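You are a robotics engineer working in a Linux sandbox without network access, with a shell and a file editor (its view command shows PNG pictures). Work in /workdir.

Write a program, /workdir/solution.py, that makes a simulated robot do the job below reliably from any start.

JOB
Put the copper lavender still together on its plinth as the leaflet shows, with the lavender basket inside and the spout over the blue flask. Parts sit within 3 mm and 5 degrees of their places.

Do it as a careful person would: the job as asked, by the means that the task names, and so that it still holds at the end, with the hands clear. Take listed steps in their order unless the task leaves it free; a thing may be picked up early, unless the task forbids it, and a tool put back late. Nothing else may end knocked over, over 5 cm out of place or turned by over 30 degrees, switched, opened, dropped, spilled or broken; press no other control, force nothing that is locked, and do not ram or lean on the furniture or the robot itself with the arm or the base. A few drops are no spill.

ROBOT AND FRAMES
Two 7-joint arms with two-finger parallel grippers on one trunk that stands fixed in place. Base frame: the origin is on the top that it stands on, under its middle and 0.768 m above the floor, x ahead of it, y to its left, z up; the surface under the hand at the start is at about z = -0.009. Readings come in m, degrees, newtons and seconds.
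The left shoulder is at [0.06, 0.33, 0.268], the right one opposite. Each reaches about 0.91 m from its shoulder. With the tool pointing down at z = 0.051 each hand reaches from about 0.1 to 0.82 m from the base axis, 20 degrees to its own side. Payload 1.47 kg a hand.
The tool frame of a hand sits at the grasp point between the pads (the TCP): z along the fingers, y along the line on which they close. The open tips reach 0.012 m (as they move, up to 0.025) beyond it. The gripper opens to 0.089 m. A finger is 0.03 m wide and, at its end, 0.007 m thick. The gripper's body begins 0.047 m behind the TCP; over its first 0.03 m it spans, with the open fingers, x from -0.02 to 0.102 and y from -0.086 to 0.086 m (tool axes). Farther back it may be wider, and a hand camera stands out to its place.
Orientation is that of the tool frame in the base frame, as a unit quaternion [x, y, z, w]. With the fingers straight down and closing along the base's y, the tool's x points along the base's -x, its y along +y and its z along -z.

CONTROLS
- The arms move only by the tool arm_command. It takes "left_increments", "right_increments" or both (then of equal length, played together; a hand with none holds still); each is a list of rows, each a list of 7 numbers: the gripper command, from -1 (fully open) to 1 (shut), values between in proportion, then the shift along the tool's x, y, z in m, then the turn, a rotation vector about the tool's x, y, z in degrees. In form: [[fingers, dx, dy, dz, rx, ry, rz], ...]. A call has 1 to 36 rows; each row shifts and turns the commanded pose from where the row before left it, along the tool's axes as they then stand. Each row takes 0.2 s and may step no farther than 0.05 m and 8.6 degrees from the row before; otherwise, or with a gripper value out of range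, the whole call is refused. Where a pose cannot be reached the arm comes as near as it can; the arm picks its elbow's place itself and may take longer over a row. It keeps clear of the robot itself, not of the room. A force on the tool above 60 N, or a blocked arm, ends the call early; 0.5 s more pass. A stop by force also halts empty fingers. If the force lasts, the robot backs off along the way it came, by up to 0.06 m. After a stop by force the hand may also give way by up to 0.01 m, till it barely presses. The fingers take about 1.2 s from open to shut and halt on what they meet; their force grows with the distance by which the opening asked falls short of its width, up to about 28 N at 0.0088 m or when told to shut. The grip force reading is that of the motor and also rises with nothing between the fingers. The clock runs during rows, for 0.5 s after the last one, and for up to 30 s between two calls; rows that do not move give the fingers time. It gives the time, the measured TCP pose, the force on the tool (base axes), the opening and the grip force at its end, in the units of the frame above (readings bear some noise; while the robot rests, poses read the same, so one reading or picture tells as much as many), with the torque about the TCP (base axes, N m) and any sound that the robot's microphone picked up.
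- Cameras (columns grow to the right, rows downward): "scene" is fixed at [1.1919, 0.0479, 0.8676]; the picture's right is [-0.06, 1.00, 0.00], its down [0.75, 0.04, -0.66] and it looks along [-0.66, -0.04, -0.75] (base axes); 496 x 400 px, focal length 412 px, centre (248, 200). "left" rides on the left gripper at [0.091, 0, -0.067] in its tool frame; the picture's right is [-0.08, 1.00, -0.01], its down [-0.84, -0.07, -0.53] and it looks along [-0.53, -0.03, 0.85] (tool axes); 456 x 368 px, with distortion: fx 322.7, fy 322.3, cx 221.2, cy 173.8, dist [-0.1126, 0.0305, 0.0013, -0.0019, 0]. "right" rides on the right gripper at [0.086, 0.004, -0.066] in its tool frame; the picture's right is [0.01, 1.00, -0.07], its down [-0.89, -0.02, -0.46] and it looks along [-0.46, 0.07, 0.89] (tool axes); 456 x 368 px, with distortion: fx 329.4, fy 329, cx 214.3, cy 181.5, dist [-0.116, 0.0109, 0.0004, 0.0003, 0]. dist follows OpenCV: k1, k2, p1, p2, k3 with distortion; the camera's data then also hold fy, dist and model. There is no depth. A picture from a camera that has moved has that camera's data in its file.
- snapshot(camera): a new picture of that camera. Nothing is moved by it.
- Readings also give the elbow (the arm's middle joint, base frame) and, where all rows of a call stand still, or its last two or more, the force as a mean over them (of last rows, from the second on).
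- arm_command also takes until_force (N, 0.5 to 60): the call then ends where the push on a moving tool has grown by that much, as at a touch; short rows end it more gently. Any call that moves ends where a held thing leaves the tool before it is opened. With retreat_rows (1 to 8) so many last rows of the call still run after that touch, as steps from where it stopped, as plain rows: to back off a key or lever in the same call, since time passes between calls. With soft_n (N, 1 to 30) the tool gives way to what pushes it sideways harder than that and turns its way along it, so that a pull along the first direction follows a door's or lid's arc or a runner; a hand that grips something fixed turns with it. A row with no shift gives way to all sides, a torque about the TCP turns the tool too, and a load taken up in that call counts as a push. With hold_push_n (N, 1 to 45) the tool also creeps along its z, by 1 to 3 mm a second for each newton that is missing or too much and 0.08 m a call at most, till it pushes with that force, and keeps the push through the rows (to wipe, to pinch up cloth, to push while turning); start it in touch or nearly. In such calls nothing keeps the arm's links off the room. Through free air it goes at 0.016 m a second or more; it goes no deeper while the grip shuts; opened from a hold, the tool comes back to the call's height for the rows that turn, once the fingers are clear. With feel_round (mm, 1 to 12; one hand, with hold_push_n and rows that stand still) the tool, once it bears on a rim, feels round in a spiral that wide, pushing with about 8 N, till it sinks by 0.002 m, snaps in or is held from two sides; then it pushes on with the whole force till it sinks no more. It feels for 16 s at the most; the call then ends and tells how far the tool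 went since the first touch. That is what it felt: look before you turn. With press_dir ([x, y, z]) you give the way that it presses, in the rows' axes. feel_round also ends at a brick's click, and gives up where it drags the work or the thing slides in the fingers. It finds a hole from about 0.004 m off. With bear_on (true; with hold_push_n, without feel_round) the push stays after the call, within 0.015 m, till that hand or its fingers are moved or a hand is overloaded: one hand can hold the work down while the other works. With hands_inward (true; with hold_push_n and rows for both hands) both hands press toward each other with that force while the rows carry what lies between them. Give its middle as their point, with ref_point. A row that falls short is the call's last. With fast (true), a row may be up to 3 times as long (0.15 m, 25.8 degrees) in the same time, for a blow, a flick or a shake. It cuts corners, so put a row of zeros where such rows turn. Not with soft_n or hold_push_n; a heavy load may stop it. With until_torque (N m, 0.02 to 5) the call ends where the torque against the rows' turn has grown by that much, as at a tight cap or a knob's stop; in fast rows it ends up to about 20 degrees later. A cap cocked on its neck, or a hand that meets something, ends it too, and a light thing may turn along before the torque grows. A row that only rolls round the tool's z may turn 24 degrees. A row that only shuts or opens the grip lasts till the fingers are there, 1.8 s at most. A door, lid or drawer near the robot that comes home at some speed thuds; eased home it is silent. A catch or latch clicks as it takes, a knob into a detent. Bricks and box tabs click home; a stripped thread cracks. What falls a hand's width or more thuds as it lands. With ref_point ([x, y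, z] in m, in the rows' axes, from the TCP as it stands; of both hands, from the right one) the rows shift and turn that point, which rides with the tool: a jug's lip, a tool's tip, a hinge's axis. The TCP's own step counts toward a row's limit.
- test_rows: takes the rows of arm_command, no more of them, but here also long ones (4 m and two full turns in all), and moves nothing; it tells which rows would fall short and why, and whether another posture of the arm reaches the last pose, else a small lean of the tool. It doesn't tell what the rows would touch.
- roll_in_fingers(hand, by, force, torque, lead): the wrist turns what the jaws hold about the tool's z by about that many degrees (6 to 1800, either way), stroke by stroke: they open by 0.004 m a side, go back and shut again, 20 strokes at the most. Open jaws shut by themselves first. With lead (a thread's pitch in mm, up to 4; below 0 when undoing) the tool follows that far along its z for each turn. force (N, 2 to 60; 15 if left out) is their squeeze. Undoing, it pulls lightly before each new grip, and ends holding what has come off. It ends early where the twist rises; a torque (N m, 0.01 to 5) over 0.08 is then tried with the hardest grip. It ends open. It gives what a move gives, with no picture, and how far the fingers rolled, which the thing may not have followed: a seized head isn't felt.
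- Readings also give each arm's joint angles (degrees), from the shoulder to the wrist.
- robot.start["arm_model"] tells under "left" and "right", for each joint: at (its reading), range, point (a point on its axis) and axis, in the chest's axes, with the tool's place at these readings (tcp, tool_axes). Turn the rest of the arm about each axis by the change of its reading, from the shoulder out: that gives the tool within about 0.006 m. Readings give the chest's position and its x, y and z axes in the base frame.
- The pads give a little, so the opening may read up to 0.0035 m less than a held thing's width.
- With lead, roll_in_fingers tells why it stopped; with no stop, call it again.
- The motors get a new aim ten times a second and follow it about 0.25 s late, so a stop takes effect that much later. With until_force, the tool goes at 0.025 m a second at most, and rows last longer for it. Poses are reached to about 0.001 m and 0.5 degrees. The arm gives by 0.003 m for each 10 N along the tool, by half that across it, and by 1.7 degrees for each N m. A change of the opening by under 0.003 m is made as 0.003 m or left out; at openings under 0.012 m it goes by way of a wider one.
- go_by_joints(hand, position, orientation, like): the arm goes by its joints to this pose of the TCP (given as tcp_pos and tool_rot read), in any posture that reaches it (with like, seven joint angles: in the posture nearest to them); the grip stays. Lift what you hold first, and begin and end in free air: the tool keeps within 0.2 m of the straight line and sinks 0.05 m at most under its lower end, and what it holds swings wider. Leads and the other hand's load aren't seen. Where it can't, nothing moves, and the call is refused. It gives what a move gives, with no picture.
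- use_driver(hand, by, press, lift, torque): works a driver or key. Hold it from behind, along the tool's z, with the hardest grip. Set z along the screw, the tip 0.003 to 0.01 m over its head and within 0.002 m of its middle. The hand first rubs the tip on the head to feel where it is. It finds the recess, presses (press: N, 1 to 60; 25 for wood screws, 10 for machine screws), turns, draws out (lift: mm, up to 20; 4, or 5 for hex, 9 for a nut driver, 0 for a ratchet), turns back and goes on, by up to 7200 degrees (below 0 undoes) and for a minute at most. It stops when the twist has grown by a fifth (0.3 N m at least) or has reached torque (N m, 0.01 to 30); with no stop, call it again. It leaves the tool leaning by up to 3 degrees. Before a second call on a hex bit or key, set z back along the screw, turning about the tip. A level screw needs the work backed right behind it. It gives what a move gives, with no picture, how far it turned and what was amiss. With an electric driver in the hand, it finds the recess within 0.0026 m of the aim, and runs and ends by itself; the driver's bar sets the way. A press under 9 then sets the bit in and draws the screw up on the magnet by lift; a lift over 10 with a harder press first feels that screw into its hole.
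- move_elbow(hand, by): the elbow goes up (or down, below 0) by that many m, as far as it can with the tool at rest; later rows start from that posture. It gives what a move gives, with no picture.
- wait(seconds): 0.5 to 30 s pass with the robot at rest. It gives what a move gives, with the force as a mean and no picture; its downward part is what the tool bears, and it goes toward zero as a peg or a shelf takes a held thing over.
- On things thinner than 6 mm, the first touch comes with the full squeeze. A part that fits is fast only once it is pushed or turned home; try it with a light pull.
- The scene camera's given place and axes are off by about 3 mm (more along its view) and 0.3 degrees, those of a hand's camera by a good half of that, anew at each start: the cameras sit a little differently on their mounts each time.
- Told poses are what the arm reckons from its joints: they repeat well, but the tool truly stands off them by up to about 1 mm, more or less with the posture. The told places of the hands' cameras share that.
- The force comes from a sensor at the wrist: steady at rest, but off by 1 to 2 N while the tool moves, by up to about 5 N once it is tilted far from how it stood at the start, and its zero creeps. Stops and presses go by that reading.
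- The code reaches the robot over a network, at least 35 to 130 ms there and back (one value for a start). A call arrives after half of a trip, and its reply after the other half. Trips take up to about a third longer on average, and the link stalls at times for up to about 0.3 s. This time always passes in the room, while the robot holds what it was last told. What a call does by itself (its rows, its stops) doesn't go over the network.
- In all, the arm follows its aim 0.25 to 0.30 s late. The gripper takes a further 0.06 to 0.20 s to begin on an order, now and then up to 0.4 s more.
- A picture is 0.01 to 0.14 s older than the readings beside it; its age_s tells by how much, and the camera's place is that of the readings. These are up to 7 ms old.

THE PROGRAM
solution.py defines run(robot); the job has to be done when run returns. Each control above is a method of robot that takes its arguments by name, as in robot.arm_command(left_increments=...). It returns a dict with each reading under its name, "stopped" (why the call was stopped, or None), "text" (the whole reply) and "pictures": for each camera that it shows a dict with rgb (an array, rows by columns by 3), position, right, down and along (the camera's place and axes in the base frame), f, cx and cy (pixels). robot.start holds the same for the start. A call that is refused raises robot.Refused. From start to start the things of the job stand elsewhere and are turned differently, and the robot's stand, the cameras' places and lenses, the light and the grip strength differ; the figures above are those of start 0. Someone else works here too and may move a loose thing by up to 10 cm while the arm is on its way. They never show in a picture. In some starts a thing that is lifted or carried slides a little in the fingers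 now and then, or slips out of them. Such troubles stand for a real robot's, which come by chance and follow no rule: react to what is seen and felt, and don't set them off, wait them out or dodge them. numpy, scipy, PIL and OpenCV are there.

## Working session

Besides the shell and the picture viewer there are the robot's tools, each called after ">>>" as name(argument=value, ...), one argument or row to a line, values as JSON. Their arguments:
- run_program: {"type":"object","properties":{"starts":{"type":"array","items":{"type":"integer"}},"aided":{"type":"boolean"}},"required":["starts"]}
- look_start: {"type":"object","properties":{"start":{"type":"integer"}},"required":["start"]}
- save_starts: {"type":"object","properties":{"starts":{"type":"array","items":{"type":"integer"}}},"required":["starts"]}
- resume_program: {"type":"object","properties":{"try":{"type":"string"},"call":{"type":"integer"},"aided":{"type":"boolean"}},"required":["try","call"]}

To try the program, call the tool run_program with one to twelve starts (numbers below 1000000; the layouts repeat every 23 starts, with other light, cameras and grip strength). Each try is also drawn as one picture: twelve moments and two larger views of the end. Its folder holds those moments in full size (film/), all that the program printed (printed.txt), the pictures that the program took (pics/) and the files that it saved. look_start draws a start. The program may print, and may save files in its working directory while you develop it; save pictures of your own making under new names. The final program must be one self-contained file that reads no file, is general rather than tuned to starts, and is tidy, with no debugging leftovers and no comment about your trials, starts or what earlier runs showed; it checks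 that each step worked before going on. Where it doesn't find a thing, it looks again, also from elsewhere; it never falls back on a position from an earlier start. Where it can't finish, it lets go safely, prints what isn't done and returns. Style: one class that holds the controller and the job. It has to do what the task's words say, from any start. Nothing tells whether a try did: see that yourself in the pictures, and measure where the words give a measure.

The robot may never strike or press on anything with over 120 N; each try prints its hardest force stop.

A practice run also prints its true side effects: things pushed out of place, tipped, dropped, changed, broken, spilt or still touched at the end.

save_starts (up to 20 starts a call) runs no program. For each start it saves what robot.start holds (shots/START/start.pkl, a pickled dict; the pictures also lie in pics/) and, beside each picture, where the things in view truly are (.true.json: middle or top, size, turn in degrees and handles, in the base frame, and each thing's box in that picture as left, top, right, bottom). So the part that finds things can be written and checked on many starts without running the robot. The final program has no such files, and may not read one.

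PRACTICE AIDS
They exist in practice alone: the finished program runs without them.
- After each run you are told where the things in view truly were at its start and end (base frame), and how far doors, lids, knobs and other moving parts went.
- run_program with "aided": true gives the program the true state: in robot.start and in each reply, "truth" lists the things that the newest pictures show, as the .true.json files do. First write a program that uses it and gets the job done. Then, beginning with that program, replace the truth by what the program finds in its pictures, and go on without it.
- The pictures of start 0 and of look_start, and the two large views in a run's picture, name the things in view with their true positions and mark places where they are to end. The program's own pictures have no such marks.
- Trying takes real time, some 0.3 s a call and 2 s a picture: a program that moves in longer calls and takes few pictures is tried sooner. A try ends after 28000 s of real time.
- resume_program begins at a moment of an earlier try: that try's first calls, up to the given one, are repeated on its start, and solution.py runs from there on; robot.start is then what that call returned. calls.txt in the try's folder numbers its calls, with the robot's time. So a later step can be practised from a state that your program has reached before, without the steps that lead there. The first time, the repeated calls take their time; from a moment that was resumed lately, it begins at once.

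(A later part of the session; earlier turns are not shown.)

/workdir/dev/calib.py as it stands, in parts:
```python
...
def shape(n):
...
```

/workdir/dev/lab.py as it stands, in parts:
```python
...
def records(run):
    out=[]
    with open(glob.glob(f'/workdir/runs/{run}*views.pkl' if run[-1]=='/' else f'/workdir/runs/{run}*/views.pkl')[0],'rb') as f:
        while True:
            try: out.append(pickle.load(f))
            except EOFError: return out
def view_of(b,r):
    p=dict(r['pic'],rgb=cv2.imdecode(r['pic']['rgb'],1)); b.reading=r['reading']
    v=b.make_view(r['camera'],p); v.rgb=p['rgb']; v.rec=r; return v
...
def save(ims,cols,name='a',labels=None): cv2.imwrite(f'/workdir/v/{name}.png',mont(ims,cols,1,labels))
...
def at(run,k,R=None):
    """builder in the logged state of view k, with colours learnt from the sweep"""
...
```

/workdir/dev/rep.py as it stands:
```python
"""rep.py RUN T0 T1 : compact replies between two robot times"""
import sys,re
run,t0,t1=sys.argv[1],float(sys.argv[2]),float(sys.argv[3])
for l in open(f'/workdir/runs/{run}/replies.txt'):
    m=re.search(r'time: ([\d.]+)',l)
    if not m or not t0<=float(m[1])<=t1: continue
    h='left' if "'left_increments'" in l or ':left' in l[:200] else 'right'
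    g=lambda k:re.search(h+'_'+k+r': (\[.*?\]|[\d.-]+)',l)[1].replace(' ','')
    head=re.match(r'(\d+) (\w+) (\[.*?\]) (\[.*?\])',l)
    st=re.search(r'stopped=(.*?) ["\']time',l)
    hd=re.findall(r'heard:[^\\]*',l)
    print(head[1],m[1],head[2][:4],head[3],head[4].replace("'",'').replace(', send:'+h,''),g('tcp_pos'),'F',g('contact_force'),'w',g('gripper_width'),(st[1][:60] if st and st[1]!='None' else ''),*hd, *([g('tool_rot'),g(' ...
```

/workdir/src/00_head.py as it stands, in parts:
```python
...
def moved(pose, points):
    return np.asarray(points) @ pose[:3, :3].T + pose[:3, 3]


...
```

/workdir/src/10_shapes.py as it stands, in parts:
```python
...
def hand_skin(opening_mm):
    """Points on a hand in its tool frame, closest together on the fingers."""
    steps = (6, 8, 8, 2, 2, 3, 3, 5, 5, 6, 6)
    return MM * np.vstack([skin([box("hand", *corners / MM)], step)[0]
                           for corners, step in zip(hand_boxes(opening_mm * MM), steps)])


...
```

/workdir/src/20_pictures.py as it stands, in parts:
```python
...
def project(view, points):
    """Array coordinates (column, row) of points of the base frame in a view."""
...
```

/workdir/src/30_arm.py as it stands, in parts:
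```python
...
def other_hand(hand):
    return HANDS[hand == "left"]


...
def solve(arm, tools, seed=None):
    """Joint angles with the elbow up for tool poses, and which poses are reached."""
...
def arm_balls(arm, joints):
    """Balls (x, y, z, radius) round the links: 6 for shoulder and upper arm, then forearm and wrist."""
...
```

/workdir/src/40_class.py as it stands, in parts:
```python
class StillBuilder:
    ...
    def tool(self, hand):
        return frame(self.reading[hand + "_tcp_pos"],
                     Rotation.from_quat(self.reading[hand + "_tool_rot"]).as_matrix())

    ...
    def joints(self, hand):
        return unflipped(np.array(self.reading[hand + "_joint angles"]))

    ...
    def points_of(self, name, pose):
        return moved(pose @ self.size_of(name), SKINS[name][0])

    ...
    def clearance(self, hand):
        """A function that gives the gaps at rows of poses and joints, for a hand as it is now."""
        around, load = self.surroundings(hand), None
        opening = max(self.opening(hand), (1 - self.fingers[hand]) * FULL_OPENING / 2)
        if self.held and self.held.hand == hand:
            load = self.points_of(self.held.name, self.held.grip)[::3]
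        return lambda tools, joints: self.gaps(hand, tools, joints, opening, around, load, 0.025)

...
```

View /workdir/v/a.png

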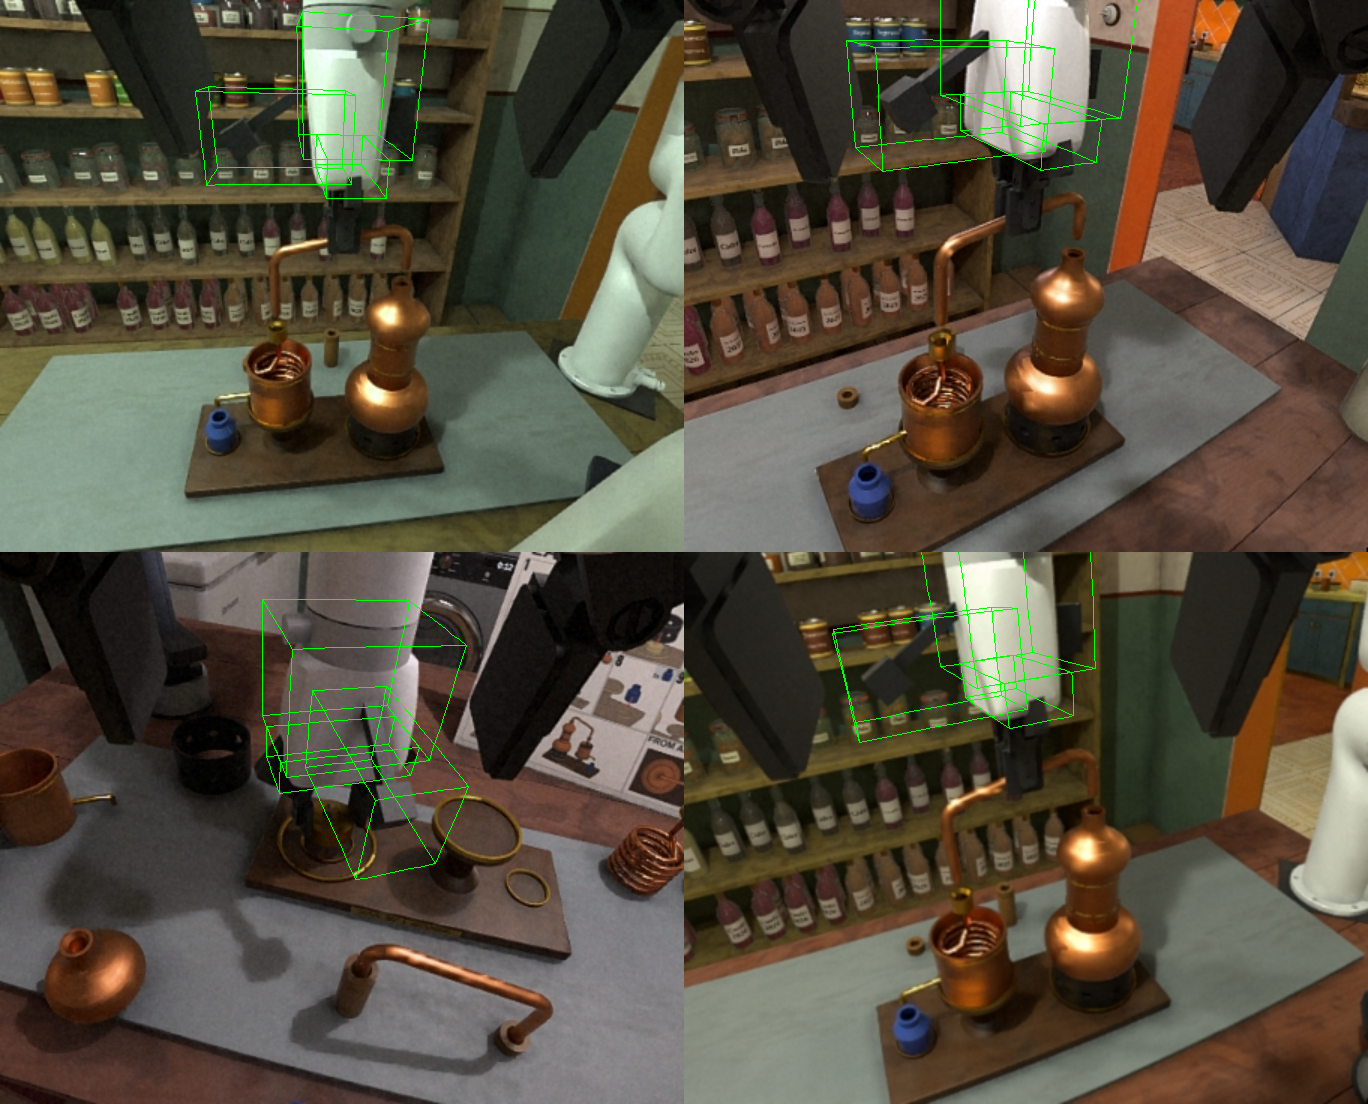

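```bash
cd /workdir/dev; cat > t1.py <<'E'
from lab import *
ims=[]
for run in ('017_start9','017_start22','017_start33','017_start35','017_start38','017_start42'):
    R=records(run+'/')
    for k,r in list(enumerate(R))[::-1]:
        if r['tag'].startswith('side_views'):
            b,_=at(run,k,R); v=view_of(b,r); h=other_hand(r['camera'])
            s=3; im=cv2.resize((255*(v.rgb[:,:,::-1]/255.)**0.5).astype(np.uint8),None,fx=s,fy=s,interpolation=cv2.INTER_CUBIC)
            for lo,hi in [((-0.054,-0.02,-0.122),(-0.03,0.02,-0.078))]:
                C=np.array(list(product(*zip(lo,hi)))); 
                for i in range(8):
                    for j in range(i):
                        if (C[i]!=C[j]).sum()==1:
                            P=(project(v,moved(b.tool(h),np.linspace(C[i],C[j],10)))+0.5)*s
                            cv2.polylines(im,[np.int32(P)],False,(0,255,0),1)
            c=np.int32(project(v,moved(b.tool(h),(-0.02,0,-0.1)))*s)
            im=cv2.copyMakeBorder(im,200,200,200,200,0)[c[1]+30:c[1]+370,c[0]+30:c[0]+370]
            if im.shape[:2]==(340,340): ims.append(im[::-1,::-1].copy())
            break
save(ims,3)
E
OMP_NUM_THREADS=1 python3 t1.py; cd ..; tail -30 runs/017_start43/log.txt | cut -c1-190
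```

```text
[732s v96 cpu3.9] route:right NONE [ 522.3 -445.7   71.9] [ 469.9 -518.9  188.4]
[732s v96 cpu3.2] route:right NONE [ 522.3 -445.7   71.9] [ 522.3 -445.7  370. ]
[732s v96 cpu3.2] swing_over:right [ 522.3 -445.7   71.9]
[732s v96 cpu3.8] route:right NONE [ 522.3 -445.7   71.9] [ 469.9 -518.9  188.4]
   MISHAP ['', 'work:', 'inspect:cooling pot'] the right hand did not get to its pose
[754s v96 cpu3.7] route:right NONE [ 537.3 -413.4   88.9] [ 488.5 -518.6  188.4]
[754s v96 cpu2.9] route:right NONE [ 537.3 -413.4   88.9] [ 537.3 -413.4  370. ]
[754s v96 cpu2.9] swing_over:right [ 537.3 -413.4   88.9]
[754s v96 cpu3.7] route:right NONE [ 537.3 -413.4   88.9] [ 488.5 -518.6  188.4]
[754s v96 cpu2.8] route:right NONE [ 537.3 -413.4   88.9] [ 537.3 -413.4  370. ]
[754s v96 cpu2.8] swing_over:right [ 537.3 -413.4   88.9]
[754s v96 cpu3.7] route:right NONE [ 537.3 -413.4   88.9] [ 488.5 -518.6  188.4]
   MISHAP ['', 'work:', 'inspect:cooling pot'] the right hand did not get to its pose
[775s v96 cpu3.8] route:right NONE [ 552.1 -380.9  106.7] [ 455.8 -531.1  188.4]
[775s v96 cpu2.7] route:right NONE [ 552.1 -380.9  106.7] [ 552.1 -380.9  370. ]
[775s v96 cpu2.7] swing_over:right [ 552.1 -380.9  106.7]
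[775s v96 cpu4.0] route:right NONE [ 552.1 -380.9  106.7] [ 455.8 -531.1  188.4]
[775s v96 cpu2.6] route:right NONE [ 552.1 -380.9  106.7] [ 552.1 -380.9  370. ]
[775s v96 cpu2.6] swing_over:right [ 552.1 -380.9  106.7]
[775s v96 cpu3.9] route:right NONE [ 552.1 -380.9  106.7] [ 455.8 -531.1  188.4]
   MISHAP ['', 'work:', 'inspect:cooling pot'] the right hand did not get to its pose
[810s v99 cpu1.6] inspect:cooling pot err [ 29.5 -24.9  -6.1] tilt 162.7/16 dyaw 122.1 at [ 478 -555   73] tilt 162.7 q 0.48/2
[810s v99 cpu1.0] choose_grasp:cooling pot goals 1 cost inf
[810s v99 cpu1.4] choose_grasp:cooling pot goals 96 cost inf
[810s v99 cpu2.3] choose_grasp:cooling pot goals 96 cost inf
[810s v99 cpu2.3] choose_grasp:cooling pot goals 96 cost inf
[810s v99 cpu2.3] choose_grasp:cooling pot goals 96 cost inf
   MISHAP ['', 'work:'] no way was found to take hold of the cooling pot
   MISHAP ['', 'work:'] too many tries were needed for the cooling pot
[831s v99 cpu263.6] work: placed 7
```

View /workdir/v/a.png

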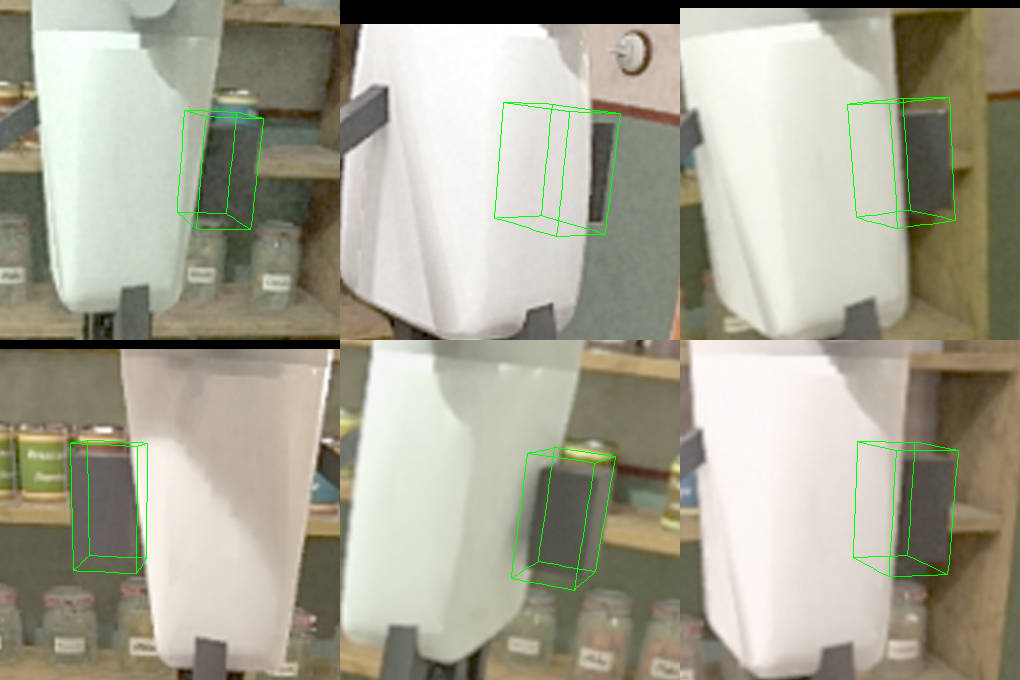

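```bash
cd /workdir; grep -n "cooling pot\|survey" runs/017_start43/log.txt | grep -v "route\|swing" | head -40 | cut -c1-190; cat src/42_finding.py; sed -n 223,245p src/10_shapes.py; sed -n 316,387p src/10_shapes.py
```

```text
2:[111s v15 cpu93.2] survey: err [-0.3  0.4  0.4] tilt 0.0/0 dyaw -0.3 scale [102.7 100.5] missing []
45:[537s v74 cpu1.6] inspect:cooling pot err [-0.1  1.   0.5] tilt 164.4/16 dyaw -7.0 at [ 479 -554   72] tilt 164.4 q 0.46/1
46:[537s v74 cpu0.7] choose_grasp:cooling pot goals 1 cost inf
47:[537s v74 cpu1.2] choose_grasp:cooling pot goals 96 cost inf
48:[537s v74 cpu1.7] choose_grasp:cooling pot goals 96 cost inf
49:[537s v74 cpu1.8] choose_grasp:cooling pot goals 96 cost inf
50:[537s v74 cpu1.7] choose_grasp:cooling pot goals 96 cost inf
51:   MISHAP ['', 'work:'] no way was found to take hold of the cooling pot
52:[561s v77 cpu1.3] inspect:cooling pot err [ 29.2 -25.1  -6.4] tilt 162.3/16 dyaw 119.1 at [ 479 -555   73] tilt 162.3 q 0.48/1
53:[561s v77 cpu0.9] choose_grasp:cooling pot goals 1 cost inf
54:[561s v77 cpu1.3] choose_grasp:cooling pot goals 96 cost inf
55:[561s v77 cpu2.1] choose_grasp:cooling pot goals 96 cost inf
56:[561s v77 cpu2.1] choose_grasp:cooling pot goals 96 cost inf
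57:[561s v77 cpu2.1] choose_grasp:cooling pot goals 96 cost inf
58:   MISHAP ['', 'work:'] no way was found to take hold of the cooling pot
59:[588s v80 cpu1.5] inspect:cooling pot err [ 15.1 -25.8  -6.5] tilt 163.0/16 dyaw 81.3 at [ 479 -555   73] tilt 163.0 q 0.50/1
60:[588s v80 cpu0.8] choose_grasp:cooling pot goals 1 cost inf
61:[588s v80 cpu1.2] choose_grasp:cooling pot goals 96 cost inf
62:[588s v80 cpu1.6] choose_grasp:cooling pot goals 96 cost inf
63:[588s v80 cpu1.7] choose_grasp:cooling pot goals 96 cost inf
64:[588s v80 cpu1.8] choose_grasp:cooling pot goals 96 cost inf
65:   MISHAP ['', 'work:'] no way was found to take hold of the cooling pot
66:[611s v83 cpu1.5] inspect:cooling pot err [ 29.6 -24.9  -6.4] tilt 162.4/16 dyaw 122.0 at [ 478 -555   73] tilt 162.4 q 0.47/1
67:[611s v83 cpu1.0] choose_grasp:cooling pot goals 1 cost inf
68:[611s v83 cpu1.4] choose_grasp:cooling pot goals 96 cost inf
69:[611s v83 cpu2.2] choose_grasp:cooling pot goals 96 cost inf
70:[611s v83 cpu2.2] choose_grasp:cooling pot goals 96 cost inf
71:[611s v83 cpu2.2] choose_grasp:cooling pot goals 96 cost inf
72:   MISHAP ['', 'work:'] no way was found to take hold of the cooling pot
73:[638s v86 cpu1.6] inspect:cooling pot err [ 15.  -25.8  -6.6] tilt 162.9/16 dyaw 80.9 at [ 479 -555   73] tilt 162.9 q 0.52/1
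74:[638s v86 cpu0.8] choose_grasp:cooling pot goals 1 cost inf
75:[638s v86 cpu1.2] choose_grasp:cooling pot goals 96 cost inf
76:[638s v86 cpu1.7] choose_grasp:cooling pot goals 96 cost inf
77:[638s v86 cpu1.6] choose_grasp:cooling pot goals 96 cost inf
78:[638s v86 cpu1.6] choose_grasp:cooling pot goals 96 cost inf
79:   MISHAP ['', 'work:'] no way was found to take hold of the cooling pot
80:[660s v89 cpu1.6] inspect:cooling pot err [ 11.8 -24.2  -6.4] tilt 162.3/16 dyaw 72.4 at [ 478 -555   73] tilt 162.3 q 0.48/1
81:[660s v89 cpu0.8] choose_grasp:cooling pot goals 1 cost inf
82:[660s v89 cpu1.2] choose_grasp:cooling pot goals 96 cost inf
83:[660s v89 cpu1.7] choose_grasp:cooling pot goals 96 cost inf
    # ------------------------------------------------------------ finding

    def spot_station(self, views):
        """A first pose for the station, from the cool board lying on the warm table."""
        cell, ticks = 0.005, np.arange(-1.0, 1.3, 0.005)
        plan = grid(ticks, ticks, [0.005]).reshape(len(ticks), len(ticks), 3)
        warming = np.zeros((*plan.shape[:2], 2), np.float32)
        for view in views:
            warmth = cv2.GaussianBlur(sample(view.colours[..., 0], project(view, plan)), (0, 0), 1.5)
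            slope = np.dstack(np.gradient(warmth))
            seen = self.unhidden(view, plan.reshape(-1, 3), {}).reshape(plan.shape[:2])
            seen = cv2.erode(np.uint8(seen), np.ones((9, 9), np.uint8))[..., None]
            warming += seen * slope / (np.linalg.norm(slope, axis=2, keepdims=True) + 0.04)
        warming = cv2.GaussianBlur(warming, (0, 0), 1.5)
        local = grid(*[np.arange(-105, 106) * cell / MM] * 2, [0])
        best = (-np.inf, None)
        for yaw in range(0, 360, 3):
            places = moved(turn("z", -yaw), local)
            warm = np.float32((beyond(BOARD, places) > 0) | (beyond(PLINTH, places) < 0))
            match = sum(cv2.filter2D(warming[..., axis], -1, kernel)
                        for axis, kernel in enumerate(np.gradient(warm.reshape(211, 211))))
            if match.max() > best[0]:
                best = (match.max(), frame(plan.reshape(-1, 3)[match.argmax()]) @ turn("z", yaw))
        return best[1]

    def learn_colours(self, views):
        """Takes each camera's colour cast from the board."""
        places = grid(np.arange(-410, 411, 10), np.arange(-190, 100, 10), [0])
        points = moved(self.poses["station"] @ self.size_of("station"), places)
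        for camera in {view.camera for view in views}:
            board = [sample(view.colours, project(view, points))[self.unhidden(view, points, self.poses)]
                     for view in views if view.camera == camera]
            self.casts[camera] = np.median(np.vstack([*board, self.casts[camera]]), 0)

    def paint_at(self, view, points, paints):
        """How well the picture shows the expected paints at rows of points."""
        if view.paints is None:
            view.paints = paint_shares(view.colours - self.casts[view.camera])
        pixels, shares = project(view, points), np.zeros(points.shape[:-1])
        for paint in set(paints):
            shares[:, paints == paint] = sample(view.paints[paint], pixels[:, paints == paint])
        return shares.mean(1)

    def likeness(self, name, views, poses, count=90):
        """For each pose, the share of the thing's paints seen within its outline and around it."""
        inner, paints, outer = (column[:count] for column in probes(name))
        models = np.asarray(poses) @ self.size_of(name)
        middles = models[:, :3] @ [0, 0, HEIGHT[name] / 2, 1]
        shares, counts = np.zeros((2, len(models))), np.zeros(len(models))
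        for view in views:
            shown = self.unhidden(view, middles, {})
            counts += shown
            for share, points in zip(shares, (inner, outer)) if shown.any() else ():
                places = points @ models[shown, :3, :3].transpose(0, 2, 1) + models[shown, None, :3, 3]
                share[shown] += self.paint_at(view, places, paints)
        return shares / (counts + 0.3)

    def ground(self, places):
        """The points of table, board or plinth at places given in the station's nominal mm."""
        places = np.array(places, float)
        places[:, 2] = np.select([beyond(PLINTH, places) < 0, beyond(BOARD, places) < 0],
                                 [DECK_Z, 0], BOARD.low[2])
        return moved(self.poses["station"] @ self.size_of("station"), places)

    def likely_spots(self, name, views, near):
        """The spots on or about the board above which the pictures show a thing's colour."""
        if name == "leaflet":
            return self.ground(grid(np.arange(-600, 601, 12), np.arange(150, 500, 12), [0]))
        spots = self.ground(grid(np.arange(-650, 651, 7), np.arange(-320, 450, 7), [0]))
        spots = spots[(spots[:, 0] > 0.05) & (ball_gap(spots + 0.04 * UP, self.trunk) > 0.01)]
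        if near is not None:
            spots = spots[np.linalg.norm((spots - near)[:, :2], axis=1) < 0.16]
        shares, counts = np.zeros((2, len(spots)))
        points = spots[:, None] + grid((-12, 0, 12), (-12, 0, 12), (8, 35)) * MM * (
            (4, 4, 1) if name in ("fire ring", "pipe") else (2, 2, 1) if name == "coil" else 1)
        for view in views:
            shown = self.unhidden(view, spots + 0.02 * UP, {})
            counts += shown
            if shown.any():
                shares[shown] += self.paint_at(view, points[shown], np.full(18, SHAPES[name][0].paint))
        return spots[np.argsort(-shares / (counts + 0.3))[:5000 if name == "pipe" else 2200]]

    def candidates(self, name, views, spots, upset):
        """The few poses over the spots at which the pictures' colours best fit a thing."""
        taken = [self.middle(other, pose) for other, pose in self.poses.items()
                 if other in PARTS and other not in (name, "pipe")] + self.decoys
        found = []
        for attitude in attitudes(name, upset):
            poses = self.resting(name, frame(axes=self.poses["station"][:3, :3]) @ attitude, spots)
            for count, kept in ((10, 300), (30, 80), (90, 40)):
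                within, around = self.likeness(name, views, poses, count)
                merit = within - around * (0.8 if count > 10 else 0.3)
                order = np.argsort(-merit)[:kept]
                poses, merit = poses[order], merit[order]
            found += zip(merit, poses)
        chosen = []
        for _, pose in sorted(found, key=lambda option: -option[0]):
            middle = self.middle(name, pose)
            close = [other for other in chosen if np.linalg.norm(middle - self.middle(name, other)) < 0.03]
            if (len(close) < 6 and all(angle_between(pose, other) > 25 for other in close)
                    and all(np.linalg.norm((middle - other)[:2]) > 0.03 for other in taken)):
                chosen.append(pose)
            if len(chosen) == (12 if upset else 6):
                break
        return chosen

    def agreement(self, name, views, pose, pieces=None, spread=0.7):
        """How well each visible point of a thing's outline lies on an edge."""
        shares = [np.zeros(1)]
        for view in views:
            lines = self.seen_outline(view, name, {**self.poses, name: pose}, pieces)
            if len(lines[0]):
                shares.append(on_edges(view, *self.drawn(view, name, pose, *lines)[1:], spread))
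        return np.concatenate(shares)

    def spun(self, name, views, pose):
        """A round part's pose, turned about its axis until its pointer lies on edges.

        The coil's lead-in only stands out from its shiny turns when seen nearly along the axis.
        """
        if name == "coil":
            middle = self.middle(name, pose)
            views = [view for view in views if unit(view.pose[:3, 3] - middle) @ pose[:3, 2] > 0.86] or views
        for yaws in (np.arange(0, 360, 4), np.arange(-4, 4.5, 1)):
            pose = max((pose @ turn("z", yaw) for yaw in yaws), key=lambda spun: np.sum(
                self.agreement(name, views, spun, [POINTERS[name]], 1.2) - 0.2))
        return pose

    def match(self, name, views, pose, doubt, spin=False, **options):
        """Fits a thing from a guess. Quality runs from 0 to 1; evidence grows with the outline."""
        views = [view for view in views if in_frame(view, project(view, self.middle(name, pose)), -20)]
        pose = self.fit(views, {name: (pose, doubt)}, (6, 4, 2.5, 1.5, 1, 0.7), **options)[name]
        if spin and name in POINTERS:
            pose = self.spun(name, views, pose)
            pose = self.fit(views, {name: (pose, doubt_of(2, 2, 2, 0.5))}, (1, 0.7), **options)[name]
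        shares = self.agreement(name, views, pose) * min(1, self.likeness(name, views, [pose])[0, 0] / 0.2)
        fineness = sum(view.focal[0] / np.linalg.norm((view.pose - pose)[:3, 3]) for view in views)
        return SimpleNamespace(pose=pose, quality=shares.sum() / (len(shares) + 5),
                               evidence=np.sum(shares - POOR_MATCH) / (fineness + 300))

    def possible(self, name, pose):
        """Whether a part can be there: not sunk into the top, nor through another part's wall."""
        if name not in PARTS:
            return True
        points = self.points_of(name, pose)[::3]
        for other in set(PARTS) & set(self.poses) - {name}:
            theirs = self.points_of(other, self.poses[other])[::3]
            if min(share_within(other, moved(inverse(self.poses[other] @ self.size_of(other)), points)),
                   share_within(name, moved(inverse(pose @ self.size_of(name)), theirs))) > 0.06:
                return False
        return np.mean(points[:, 2] < self.ground(self.in_station(points))[:, 2] - 6 * MM) < 0.01

    def unexplained(self, view, name):
        """A copy of a view in which the edges of all other known things are faint."""
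        kept = np.ones(view.edges.shape[:2], np.float32)
        others = {other: pose for other, pose in self.poses.items() if other != name}
        for other, pose in others.items():
            _, pixels, normals = self.drawn(view, other, pose, *self.seen_outline(view, other, others))
            dashes = pixels[:, None] + np.array([-2, 2])[:, None] * normals[:, None, ::-1] * [1, -1]
            cv2.polylines(kept, np.int32(dashes * 8), False, 0.05, 2, shift=3)
        return SimpleNamespace(**{**vars(view), "edges": view.edges * kept[..., None]})

    def search(self, name, views, near=None):
        """The best match for a thing in any attitude: anywhere, or else near a point."""
        views = [self.unexplained(view, name) for view in views]
        spots = self.likely_spots(name, views, near)
        guesses = self.candidates(name, views, spots, True)
        if name in PARTS:
            guesses += self.candidates(name, views, spots, False) + [self.place_of(name)]
        if name == "pipe":
            guesses.append(self.on_station(PIPE_REST))

        def merit(match):
            upright = 1.4 if tilt_of(match.pose) < 35 else 1
            return self.possible(name, match.pose) * max(match.evidence, 1e-5) * match.quality * upright

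        best = max((self.match(name, views, pose, doubt_of(6, 3, 12, 12)) for pose in guesses), key=merit)
        best = self.match(name, views, best.pose, doubt_of(3, 2, 3, 3), spin=True)
        best.quality *= self.possible(name, best.pose)
        return best

@cache
def attitudes(name, upset):
    """The ways a thing may be turned on a top: standing, or else leaning, lying or upended."""
    yaws = [turn("z", yaw) for yaw in range(0, 360, 10 if name in ("pipe", "leaflet") else 20)]
    if not upset:
        return yaws if name == "pipe" else [np.eye(4)]
    if name == "leaflet":
        return [yaw @ turn("x", -LEAFLET_LEAN) for yaw in yaws]
    if name == "pipe":
        return [yaw @ turn("x", tip) for yaw in yaws for tip in (-90, -55, 55, 90)]
    return ([yaw @ turn("y", 20) for yaw in yaws[::3]] + [yaw @ turn("y", 50) for yaw in yaws[::2]]
            + [yaw @ turn("y", tip) for yaw in yaws for tip in (85, 115)] + [turn("y", 180)])


def beyond(piece, places):
    """How far places lie outside of a box's footprint; below zero within it."""
    return np.maximum(piece.low - places, places - piece.high)[..., :2].max(-1)


def share_within(name, places):
    """The share of places, given in a part's model, that lie well within its round hull."""
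    within = np.zeros(len(places), bool)
    for piece in (piece for piece in SHAPES[name] if piece.kind == "lathe"):
    return SimpleNamespace(width=width, height=height, depth=depth, floor=floor, lean=lean,
                           cost=cost, spare=spare, at=at, yaws=yaws, askew=askew)


def by_the_ends(length):
    """Grasps from foot to top, for a part that lies with its side against something."""
    return grip(length, length / 2, 5, -np.inf, 180, cost=4, yaws=(0, 180), askew=turn("x", 90))


def by_the_tube(x, z, slope):
    """Grasps with the very tips from all round a stretch of the pipe, for when it has fallen."""
    return grip(10.2, z, 3.6, -np.inf, 120, cost=6, at=(x, 0), askew=turn("y", slope))


def to_pass_on(grasp):
    """Whether a grasp of the pipe is on its long leg, from the side and with the camera below."""
    return grasp.tool[0, 3] > 0.055 and abs(grasp.tool[1, 2]) > 0.75 and grasp.tool[2, 0] < 0


def to_take_over(grasp):
    """Whether a grasp of the pipe is from above, leaning away from its long leg."""
    return grasp.tool[0, 2] > 0.3 and abs(grasp.tool[1, 2]) < 0.01 and grasp.tool[0, 3] < 0


def part(x, z, on, sink, *grips):
    """Where a part belongs, what it rests on, how far it goes down into that and how to take it."""
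    return SimpleNamespace(place=(x, 0, z), on=on, sink=sink, grips=grips)


SEAT_Z = DECK_Z + 1.2
BOILER_Z = SEAT_Z + 43.2
COLUMN_Z = BOILER_Z + 65.4
POT_Z = STAND_Z + 0.8
COIL_Z = POT_Z + 3.8

# In the leaflet's order.
PARTS = {
    "burner": part(FIRE_X, SEAT_Z, "station", 6, grip(47.4, 13.5, 4.5, 9, 130)),
    "fire ring": part(FIRE_X, SEAT_Z, "station", 35, grip(5.9, 40, 14, 22, 45, at=(0, 43.3))),
    "boiler": part(FIRE_X, BOILER_Z, "fire ring", 9, grip(55.8, 69, 7, 62, 110)),
    "column": part(FIRE_X, COLUMN_Z, "boiler", 12, grip(55.8, 46, 14, 20, 130)),
    "basket": part(FIRE_X, COLUMN_Z + 15, "column", 50,
                   grip(13.3, 60, 5.5, 54.5, 30), grip(45, 18, 8, 4, 130, cost=3), by_the_ends(65.4)),
    "dome": part(FIRE_X, COLUMN_Z + 53, "column", 26,
                 grip(21.5, 69, 7, 61.5, 30), grip(72, 29, 9, 14, 130, cost=3), by_the_ends(76.7)),
    "flask": part(FLASK_X, SEAT_Z, "station", 6, grip(37.5, 20, 8, 9, 130), by_the_ends(47.4)),
    "cooling pot": part(STAND_X, POT_Z, "station", 6,
                        grip(72.5, 54, 14, 28, 130, yaws=range(60, 301, 15))),
    "coil": part(STAND_X, COIL_Z, "cooling pot", 69,
                 grip(21.6, 108, 9, 80, 45), grip(62, 30, 10, 4, 130, cost=3)),
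    "pipe": part(FIRE_X + PIPE_HALF, COIL_Z + 100.6, "coil", 18,
                 grip(10.2, 86, 10, 60, 30, spare=24, yaws=(0, 180)),
                 by_the_tube(PIPE_HALF, 45, 0), by_the_tube(-25, 91.2, 101.4), by_the_tube(25, 81.1, 101.4)),
}
KEYED = ("cooling pot", "coil", "pipe")

# Once the second part is seen in its place, it answers for the first, which it hides or rests on.
COVERED_BY = {"burner": "boiler", "fire ring": "boiler", "boiler": "column", "column": "dome",
              "basket": "dome", "coil": "pipe"}
ALLOWED_SHIFT, ALLOWED_ANGLE = 3 * MM, 5.0

# The plainest things come first, so that they are not mistaken for the others.
SEARCH_ORDER = ("leaflet", "flask", "basket", "burner", "fire ring", "boiler", "cooling pot", "dome",
                "coil", "column", "pipe")

# How a part may have shifted in the fingers: mm downward, and degrees about their closing line.
SLIDES = [(0, 0), (6, 0), (13, 0), (0, -12), (0, 12), (-8, 0), (0, -28), (0, 28)]

# Where a part that will not go down into its seat is tried next, in mm from the aim.
NUDGES = [(0, 0), (0, 0), (2, 0), (-2, 0), (0, 2), (0, -2), (3, 3), (-3, -3), (3, -3), (-3, 3)]
```

```bash
cd /workdir; sed -n 86,112p runs/017_start43/log.txt | cut -c1-250; python3 dev/rep.py 017_start43 660 735 full | cut -c1-230
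```

```text
   MISHAP ['', 'work:'] no way was found to take hold of the cooling pot
[686s v92 cpu1.6] inspect:cooling pot err [ 14.7 -26.3  -6.9] tilt 164.3/16 dyaw 80.6 at [ 479 -555   72] tilt 164.3 q 0.49/1
[686s v92 cpu0.8] choose_grasp:cooling pot goals 1 cost inf
[686s v92 cpu1.2] choose_grasp:cooling pot goals 96 cost inf
[686s v92 cpu1.6] choose_grasp:cooling pot goals 96 cost inf
[686s v92 cpu1.7] choose_grasp:cooling pot goals 96 cost inf
[686s v92 cpu1.7] choose_grasp:cooling pot goals 96 cost inf
   MISHAP ['', 'work:'] no way was found to take hold of the cooling pot
[708s v95 cpu1.5] inspect:cooling pot err [0.5 4.2 3. ] tilt 163.0/16 dyaw -12.8 at [ 478 -554   74] tilt 163.0 q 0.47/1
[708s v95 cpu0.8] choose_grasp:cooling pot goals 1 cost inf
[708s v95 cpu2.2] choose_grasp:cooling pot goals 96 cost inf
[708s v95 cpu2.8] choose_grasp:cooling pot goals 96 cost inf
[708s v95 cpu2.8] choose_grasp:cooling pot goals 96 cost inf
[708s v95 cpu2.6] choose_grasp:cooling pot goals 96 cost 14.7 right lean 100 w 74.5 grip [53.5 -0.  -6.2]
   MISHAP ['', 'work:', 'pick:cooling pot'] the cooling pot does not look to be where it was
[732s v96 cpu4.1] route:right NONE [ 522.3 -445.7   71.9] [ 469.9 -518.9  188.4]
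[732s v96 cpu3.2] route:right NONE [ 522.3 -445.7   71.9] [ 522.3 -445.7  370. ]
[732s v96 cpu3.2] swing_over:right [ 522.3 -445.7   71.9]
[732s v96 cpu3.9] route:right NONE [ 522.3 -445.7   71.9] [ 469.9 -518.9  188.4]
[732s v96 cpu3.2] route:right NONE [ 522.3 -445.7   71.9] [ 522.3 -445.7  370. ]
[732s v96 cpu3.2] swing_over:right [ 522.3 -445.7   71.9]
[732s v96 cpu3.8] route:right NONE [ 522.3 -445.7   71.9] [ 469.9 -518.9  188.4]
   MISHAP ['', 'work:', 'inspect:cooling pot'] the right hand did not get to its pose
[754s v96 cpu3.7] route:right NONE [ 537.3 -413.4   88.9] [ 488.5 -518.6  188.4]
[754s v96 cpu2.9] route:right NONE [ 537.3 -413.4   88.9] [ 537.3 -413.4  370. ]
[754s v96 cpu2.9] swing_over:right [ 537.3 -413.4   88.9]
[754s v96 cpu3.7] route:right NONE [ 537.3 -413.4   88.9] [ 488.5 -518.6  188.4]
381 660.3 arm_ [2] [inspect:cooling pot] [0.4706,-0.4589,0.1632] F [-0.2,-0.1,-0.2] w 0.0887  [0.637,0.754,-0.106,0.124] [16.8,-7.0,-27.0,137.5,-29.4,46.2,-89.6]
383 670.4 wait [] [recover:] [0.4705,-0.4588,0.1632] F [-0.2,-0.2,-0.2] w 0.0887  [0.637,0.754,-0.106,0.124] [16.8,-7.0,-27.0,137.5,-29.4,46.2,-89.6]
384 671.8 arm_ [4] [recover:] [0.468,-0.4462,0.2012] F [-0.4,0.1,-0.5] w 0.0887  [0.636,0.754,-0.105,0.124] [17.7,-11.7,-24.8,135.1,-28.8,53.6,-89.6]
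385 676.3 arm_ [18] [inspect:cooling pot] [0.4559,-0.5319,0.187] F [-0.5,-0.1,-0.4] w 0.0887  [0.917,-0.331,0.21,0.078] [-7.7,-15.8,-19.4,148.9,-28.1,23.0,36.0]
386 677.4 arm_ [2] [inspect:cooling pot] [0.4559,-0.5322,0.1879] F [-0.5,0.0,-0.4] w 0.0887  [0.917,-0.331,0.21,0.077] [-7.6,-15.9,-19.4,148.8,-28.0,23.2,36.0]
388 680.8 arm_ [12] [inspect:cooling pot] [0.5415,-0.4993,0.1695] F [-0.1,0.1,-0.1] w 0.0887  [0.934,0.338,-0.112,0.041] [-3.0,17.1,-13.1,104.8,-8.2,66.4,-51.7]
389 681.9 arm_ [2] [inspect:cooling pot] [0.541,-0.4995,0.1692] F [-0.1,0.1,-0.1] w 0.0887  [0.934,0.336,-0.112,0.042] [-3.0,17.1,-13.1,105.0,-8.2,66.3,-51.6]
391 684.4 arm_ [8] [inspect:cooling pot] [0.4687,-0.4591,0.1627] F [-0.6,-0.2,-0.1] w 0.0887  [0.633,0.757,-0.105,0.127] [-1.2,-6.9,-9.4,138.5,-27.3,44.5,-91.9]
392 685.5 arm_ [2] [inspect:cooling pot] [0.4688,-0.4595,0.1628] F [-0.5,-0.2,0.0] w 0.0887  [0.634,0.756,-0.105,0.126] [-1.2,-6.8,-9.4,138.4,-27.1,44.6,-91.8]
394 695.6 wait [] [recover:] [0.4688,-0.4595,0.1628] F [-0.5,-0.2,-0.1] w 0.0887  [0.634,0.756,-0.105,0.126] [-1.2,-6.8,-9.4,138.4,-27.1,44.6,-91.8]
395 697.0 arm_ [4] [recover:] [0.467,-0.4465,0.2015] F [-0.3,-0.3,-0.1] w 0.0887  [0.634,0.756,-0.104,0.127] [0.1,-11.2,-8.0,136.0,-25.1,51.8,-92.8]
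396 699.5 arm_ [8] [inspect:cooling pot] [0.4719,-0.5711,0.1858] F [-0.4,0.5,-0.2] w 0.0887  [0.843,0.488,0.191,-0.116] [-17.1,8.8,-25.3,115.9,31.7,66.4,-118.1]
397 700.5 arm_ [2] [inspect:cooling pot] [0.4716,-0.5707,0.1858] F [-0.5,0.4,-0.2] w 0.0887  [0.844,0.488,0.19,-0.116] [-17.0,8.6,-25.3,116.0,31.6,66.3,-118.0]
399 703.1 arm_ [8] [inspect:cooling pot] [0.4714,-0.4704,0.1696] F [-0.5,0.1,-0.2] w 0.0887  [0.637,0.761,-0.077,0.096] [-1.2,-6.3,-12.4,135.9,-19.8,45.9,-100.4]
400 704.1 arm_ [2] [inspect:cooling pot] [0.4715,-0.4707,0.1694] F [-0.5,0.1,-0.2] w 0.0887  [0.638,0.761,-0.076,0.095] [-1.3,-6.2,-12.4,135.8,-19.7,45.9,-100.5]
402 707.3 arm_ [11] [inspect:cooling pot] [0.5627,-0.5212,0.1626] F [-0.1,0.2,-0.3] w 0.0887  [0.972,0.17,-0.162,0.027] [-1.5,29.8,-18.8,87.9,-2.5,78.5,-38.2]
403 708.4 arm_ [2] [inspect:cooling pot] [0.5624,-0.521,0.1625] F [-0.1,0.2,-0.3] w 0.0887  [0.971,0.172,-0.162,0.027] [-1.5,29.7,-18.8,88.1,-2.6,78.4,-38.3]
405 724.4 arm_ [14] [pick:cooling pot] [0.5219,-0.4908,0.0823] F [-0.5,0.0,-0.4] w 0.0887  [0.694,-0.561,0.023,0.45] [33.1,47.1,-42.0,98.4,-16.0,74.1,79.8]
406 725.8 move [] [pick:cooling pot, lift_elbow:right] [0.5217,-0.4904,0.0828] F [-0.4,0.3,-0.5] w 0.0887  [0.695,-0.56,0.024,0.45] [11.1,39.1,-14.2,97.2,-34.0,80.9,92.0]
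407 727.6 arm_ [5] [pick:cooling pot] [0.5073,-0.4795,0.0543] F [-0.4,-0.1,0.0] w 0.0887  [-0.495,0.689,-0.263,-0.46] [21.7,42.8,-19.8,104.6,-41.6,76.5,137.4]
408 728.7 arm_ [2] [pick:cooling pot] [0.5068,-0.4791,0.0543] F [-0.6,-0.1,-0.2] w 0.0887  [-0.495,0.689,-0.263,-0.46] [21.8,42.7,-19.8,104.7,-41.5,76.6,137.5]
410 731.0 wait [] [recover:] [0.5068,-0.4791,0.0543] F [-0.5,0.0,-0.3] w 0.0887  [-0.495,0.689,-0.263,-0.46] [21.8,42.7,-19.8,104.7,-41.5,76.6,137.5]
411 732.5 arm_ [4] [recover:] [0.5223,-0.4457,0.0719] F [-0.4,-0.1,-0.1] w 0.0887  [-0.495,0.689,-0.263,-0.46] [24.0,43.1,-18.7,99.9,-39.2,81.8,136.0]
```

```bash
cd /workdir/dev; cat > t1.py <<'E'
from lab import *
R=records('017_start43/')
b,_=at('017_start43',96,R); h='right'
b.reading=dict(b.reading,right_tcp_pos=[0.5223,-0.4457,0.0719]); b.reading['right_joint angles']=[24.0,43.1,-18.7,99.9,-39.2,81.8,136.0]
g=b.clearance(h); T=b.tool(h); print('gap here',g([T],[b.joints(h)])*1000, b.joints(h), solve(b.arms[h],[T]))
links=arm_balls(b.arms[h],b.joints(h))[0]
for n,p in b.poses.items():
    t=cKDTree(b.points_of(n,p)); print(n,p[:3,3], t.query(moved(T,hand_skin(89)))[0].min(), (t.query(links[:,:3])[0]-links[:,3]).min(),(t.query(links[:,:3])[0]-links[:,3]).argmin())
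print(R[-1]['truth']['dome'], R[90]['truth']['dome'])
E
OMP_NUM_THREADS=1 python3 t1.py
```

```text
gap here [-5.48] [ 24.   43.1 -18.7  99.9 -39.2  81.8 136. ] (array([[ 16.19,  41.8 ,  -9.2 ,  99.47, -44.23,  85.16, 139.19]]), array([ True]))
station [ 0.5  -0.08  0.01] 0.041913343778946704 0.08096463569877344 23
leaflet [0.35 0.23 0.  ] 0.3838580004395313 0.24244627612789588 1
flask [0.51 0.04 0.02] 0.2944653421950008 0.24374935512144896 21
basket [ 0.49 -0.18  0.15] 0.08288959007835613 0.018476058675151508 20
burner [ 0.49 -0.18  0.02] 0.10392837551204562 0.10986165318965296 23
fire ring [ 0.49 -0.18  0.02] 0.06625861253980424 0.07294174204839415 23
boiler [ 0.49 -0.18  0.07] 0.04702345629234876 0.03873761136782004 20
cooling pot [ 0.48 -0.55  0.07] 0.07002773362900527 0.19260542920011875 23
dome [ 0.49 -0.18  0.19] 0.0945632439226559 -0.010966347387243378 20
coil [0.69 0.31 0.01] 0.5661113957039268 0.4689652764183096 21
column [ 0.49 -0.18  0.13] 0.07749312384812407 0.003678520721250217 20
pipe [ 0.66 -0.07  0.01] 0.1618144367741705 0.07270138051637698 21
{'name': 'onion dome', 'centre': [0.492, -0.178, 0.225], 'size': [0.075, 0.075, 0.078], 'yaw': 166.0, 'tilt': 0, 'foot_top_z': [0.186, 0.264]} {'name': 'onion dome', 'centre': [0.492, -0.178, 0.225], 'size': [0.075, 0.075, 0.078], 'yaw': 166.0, 'tilt': 0, 'foot_top_z': [0.186, 0.264]}
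```

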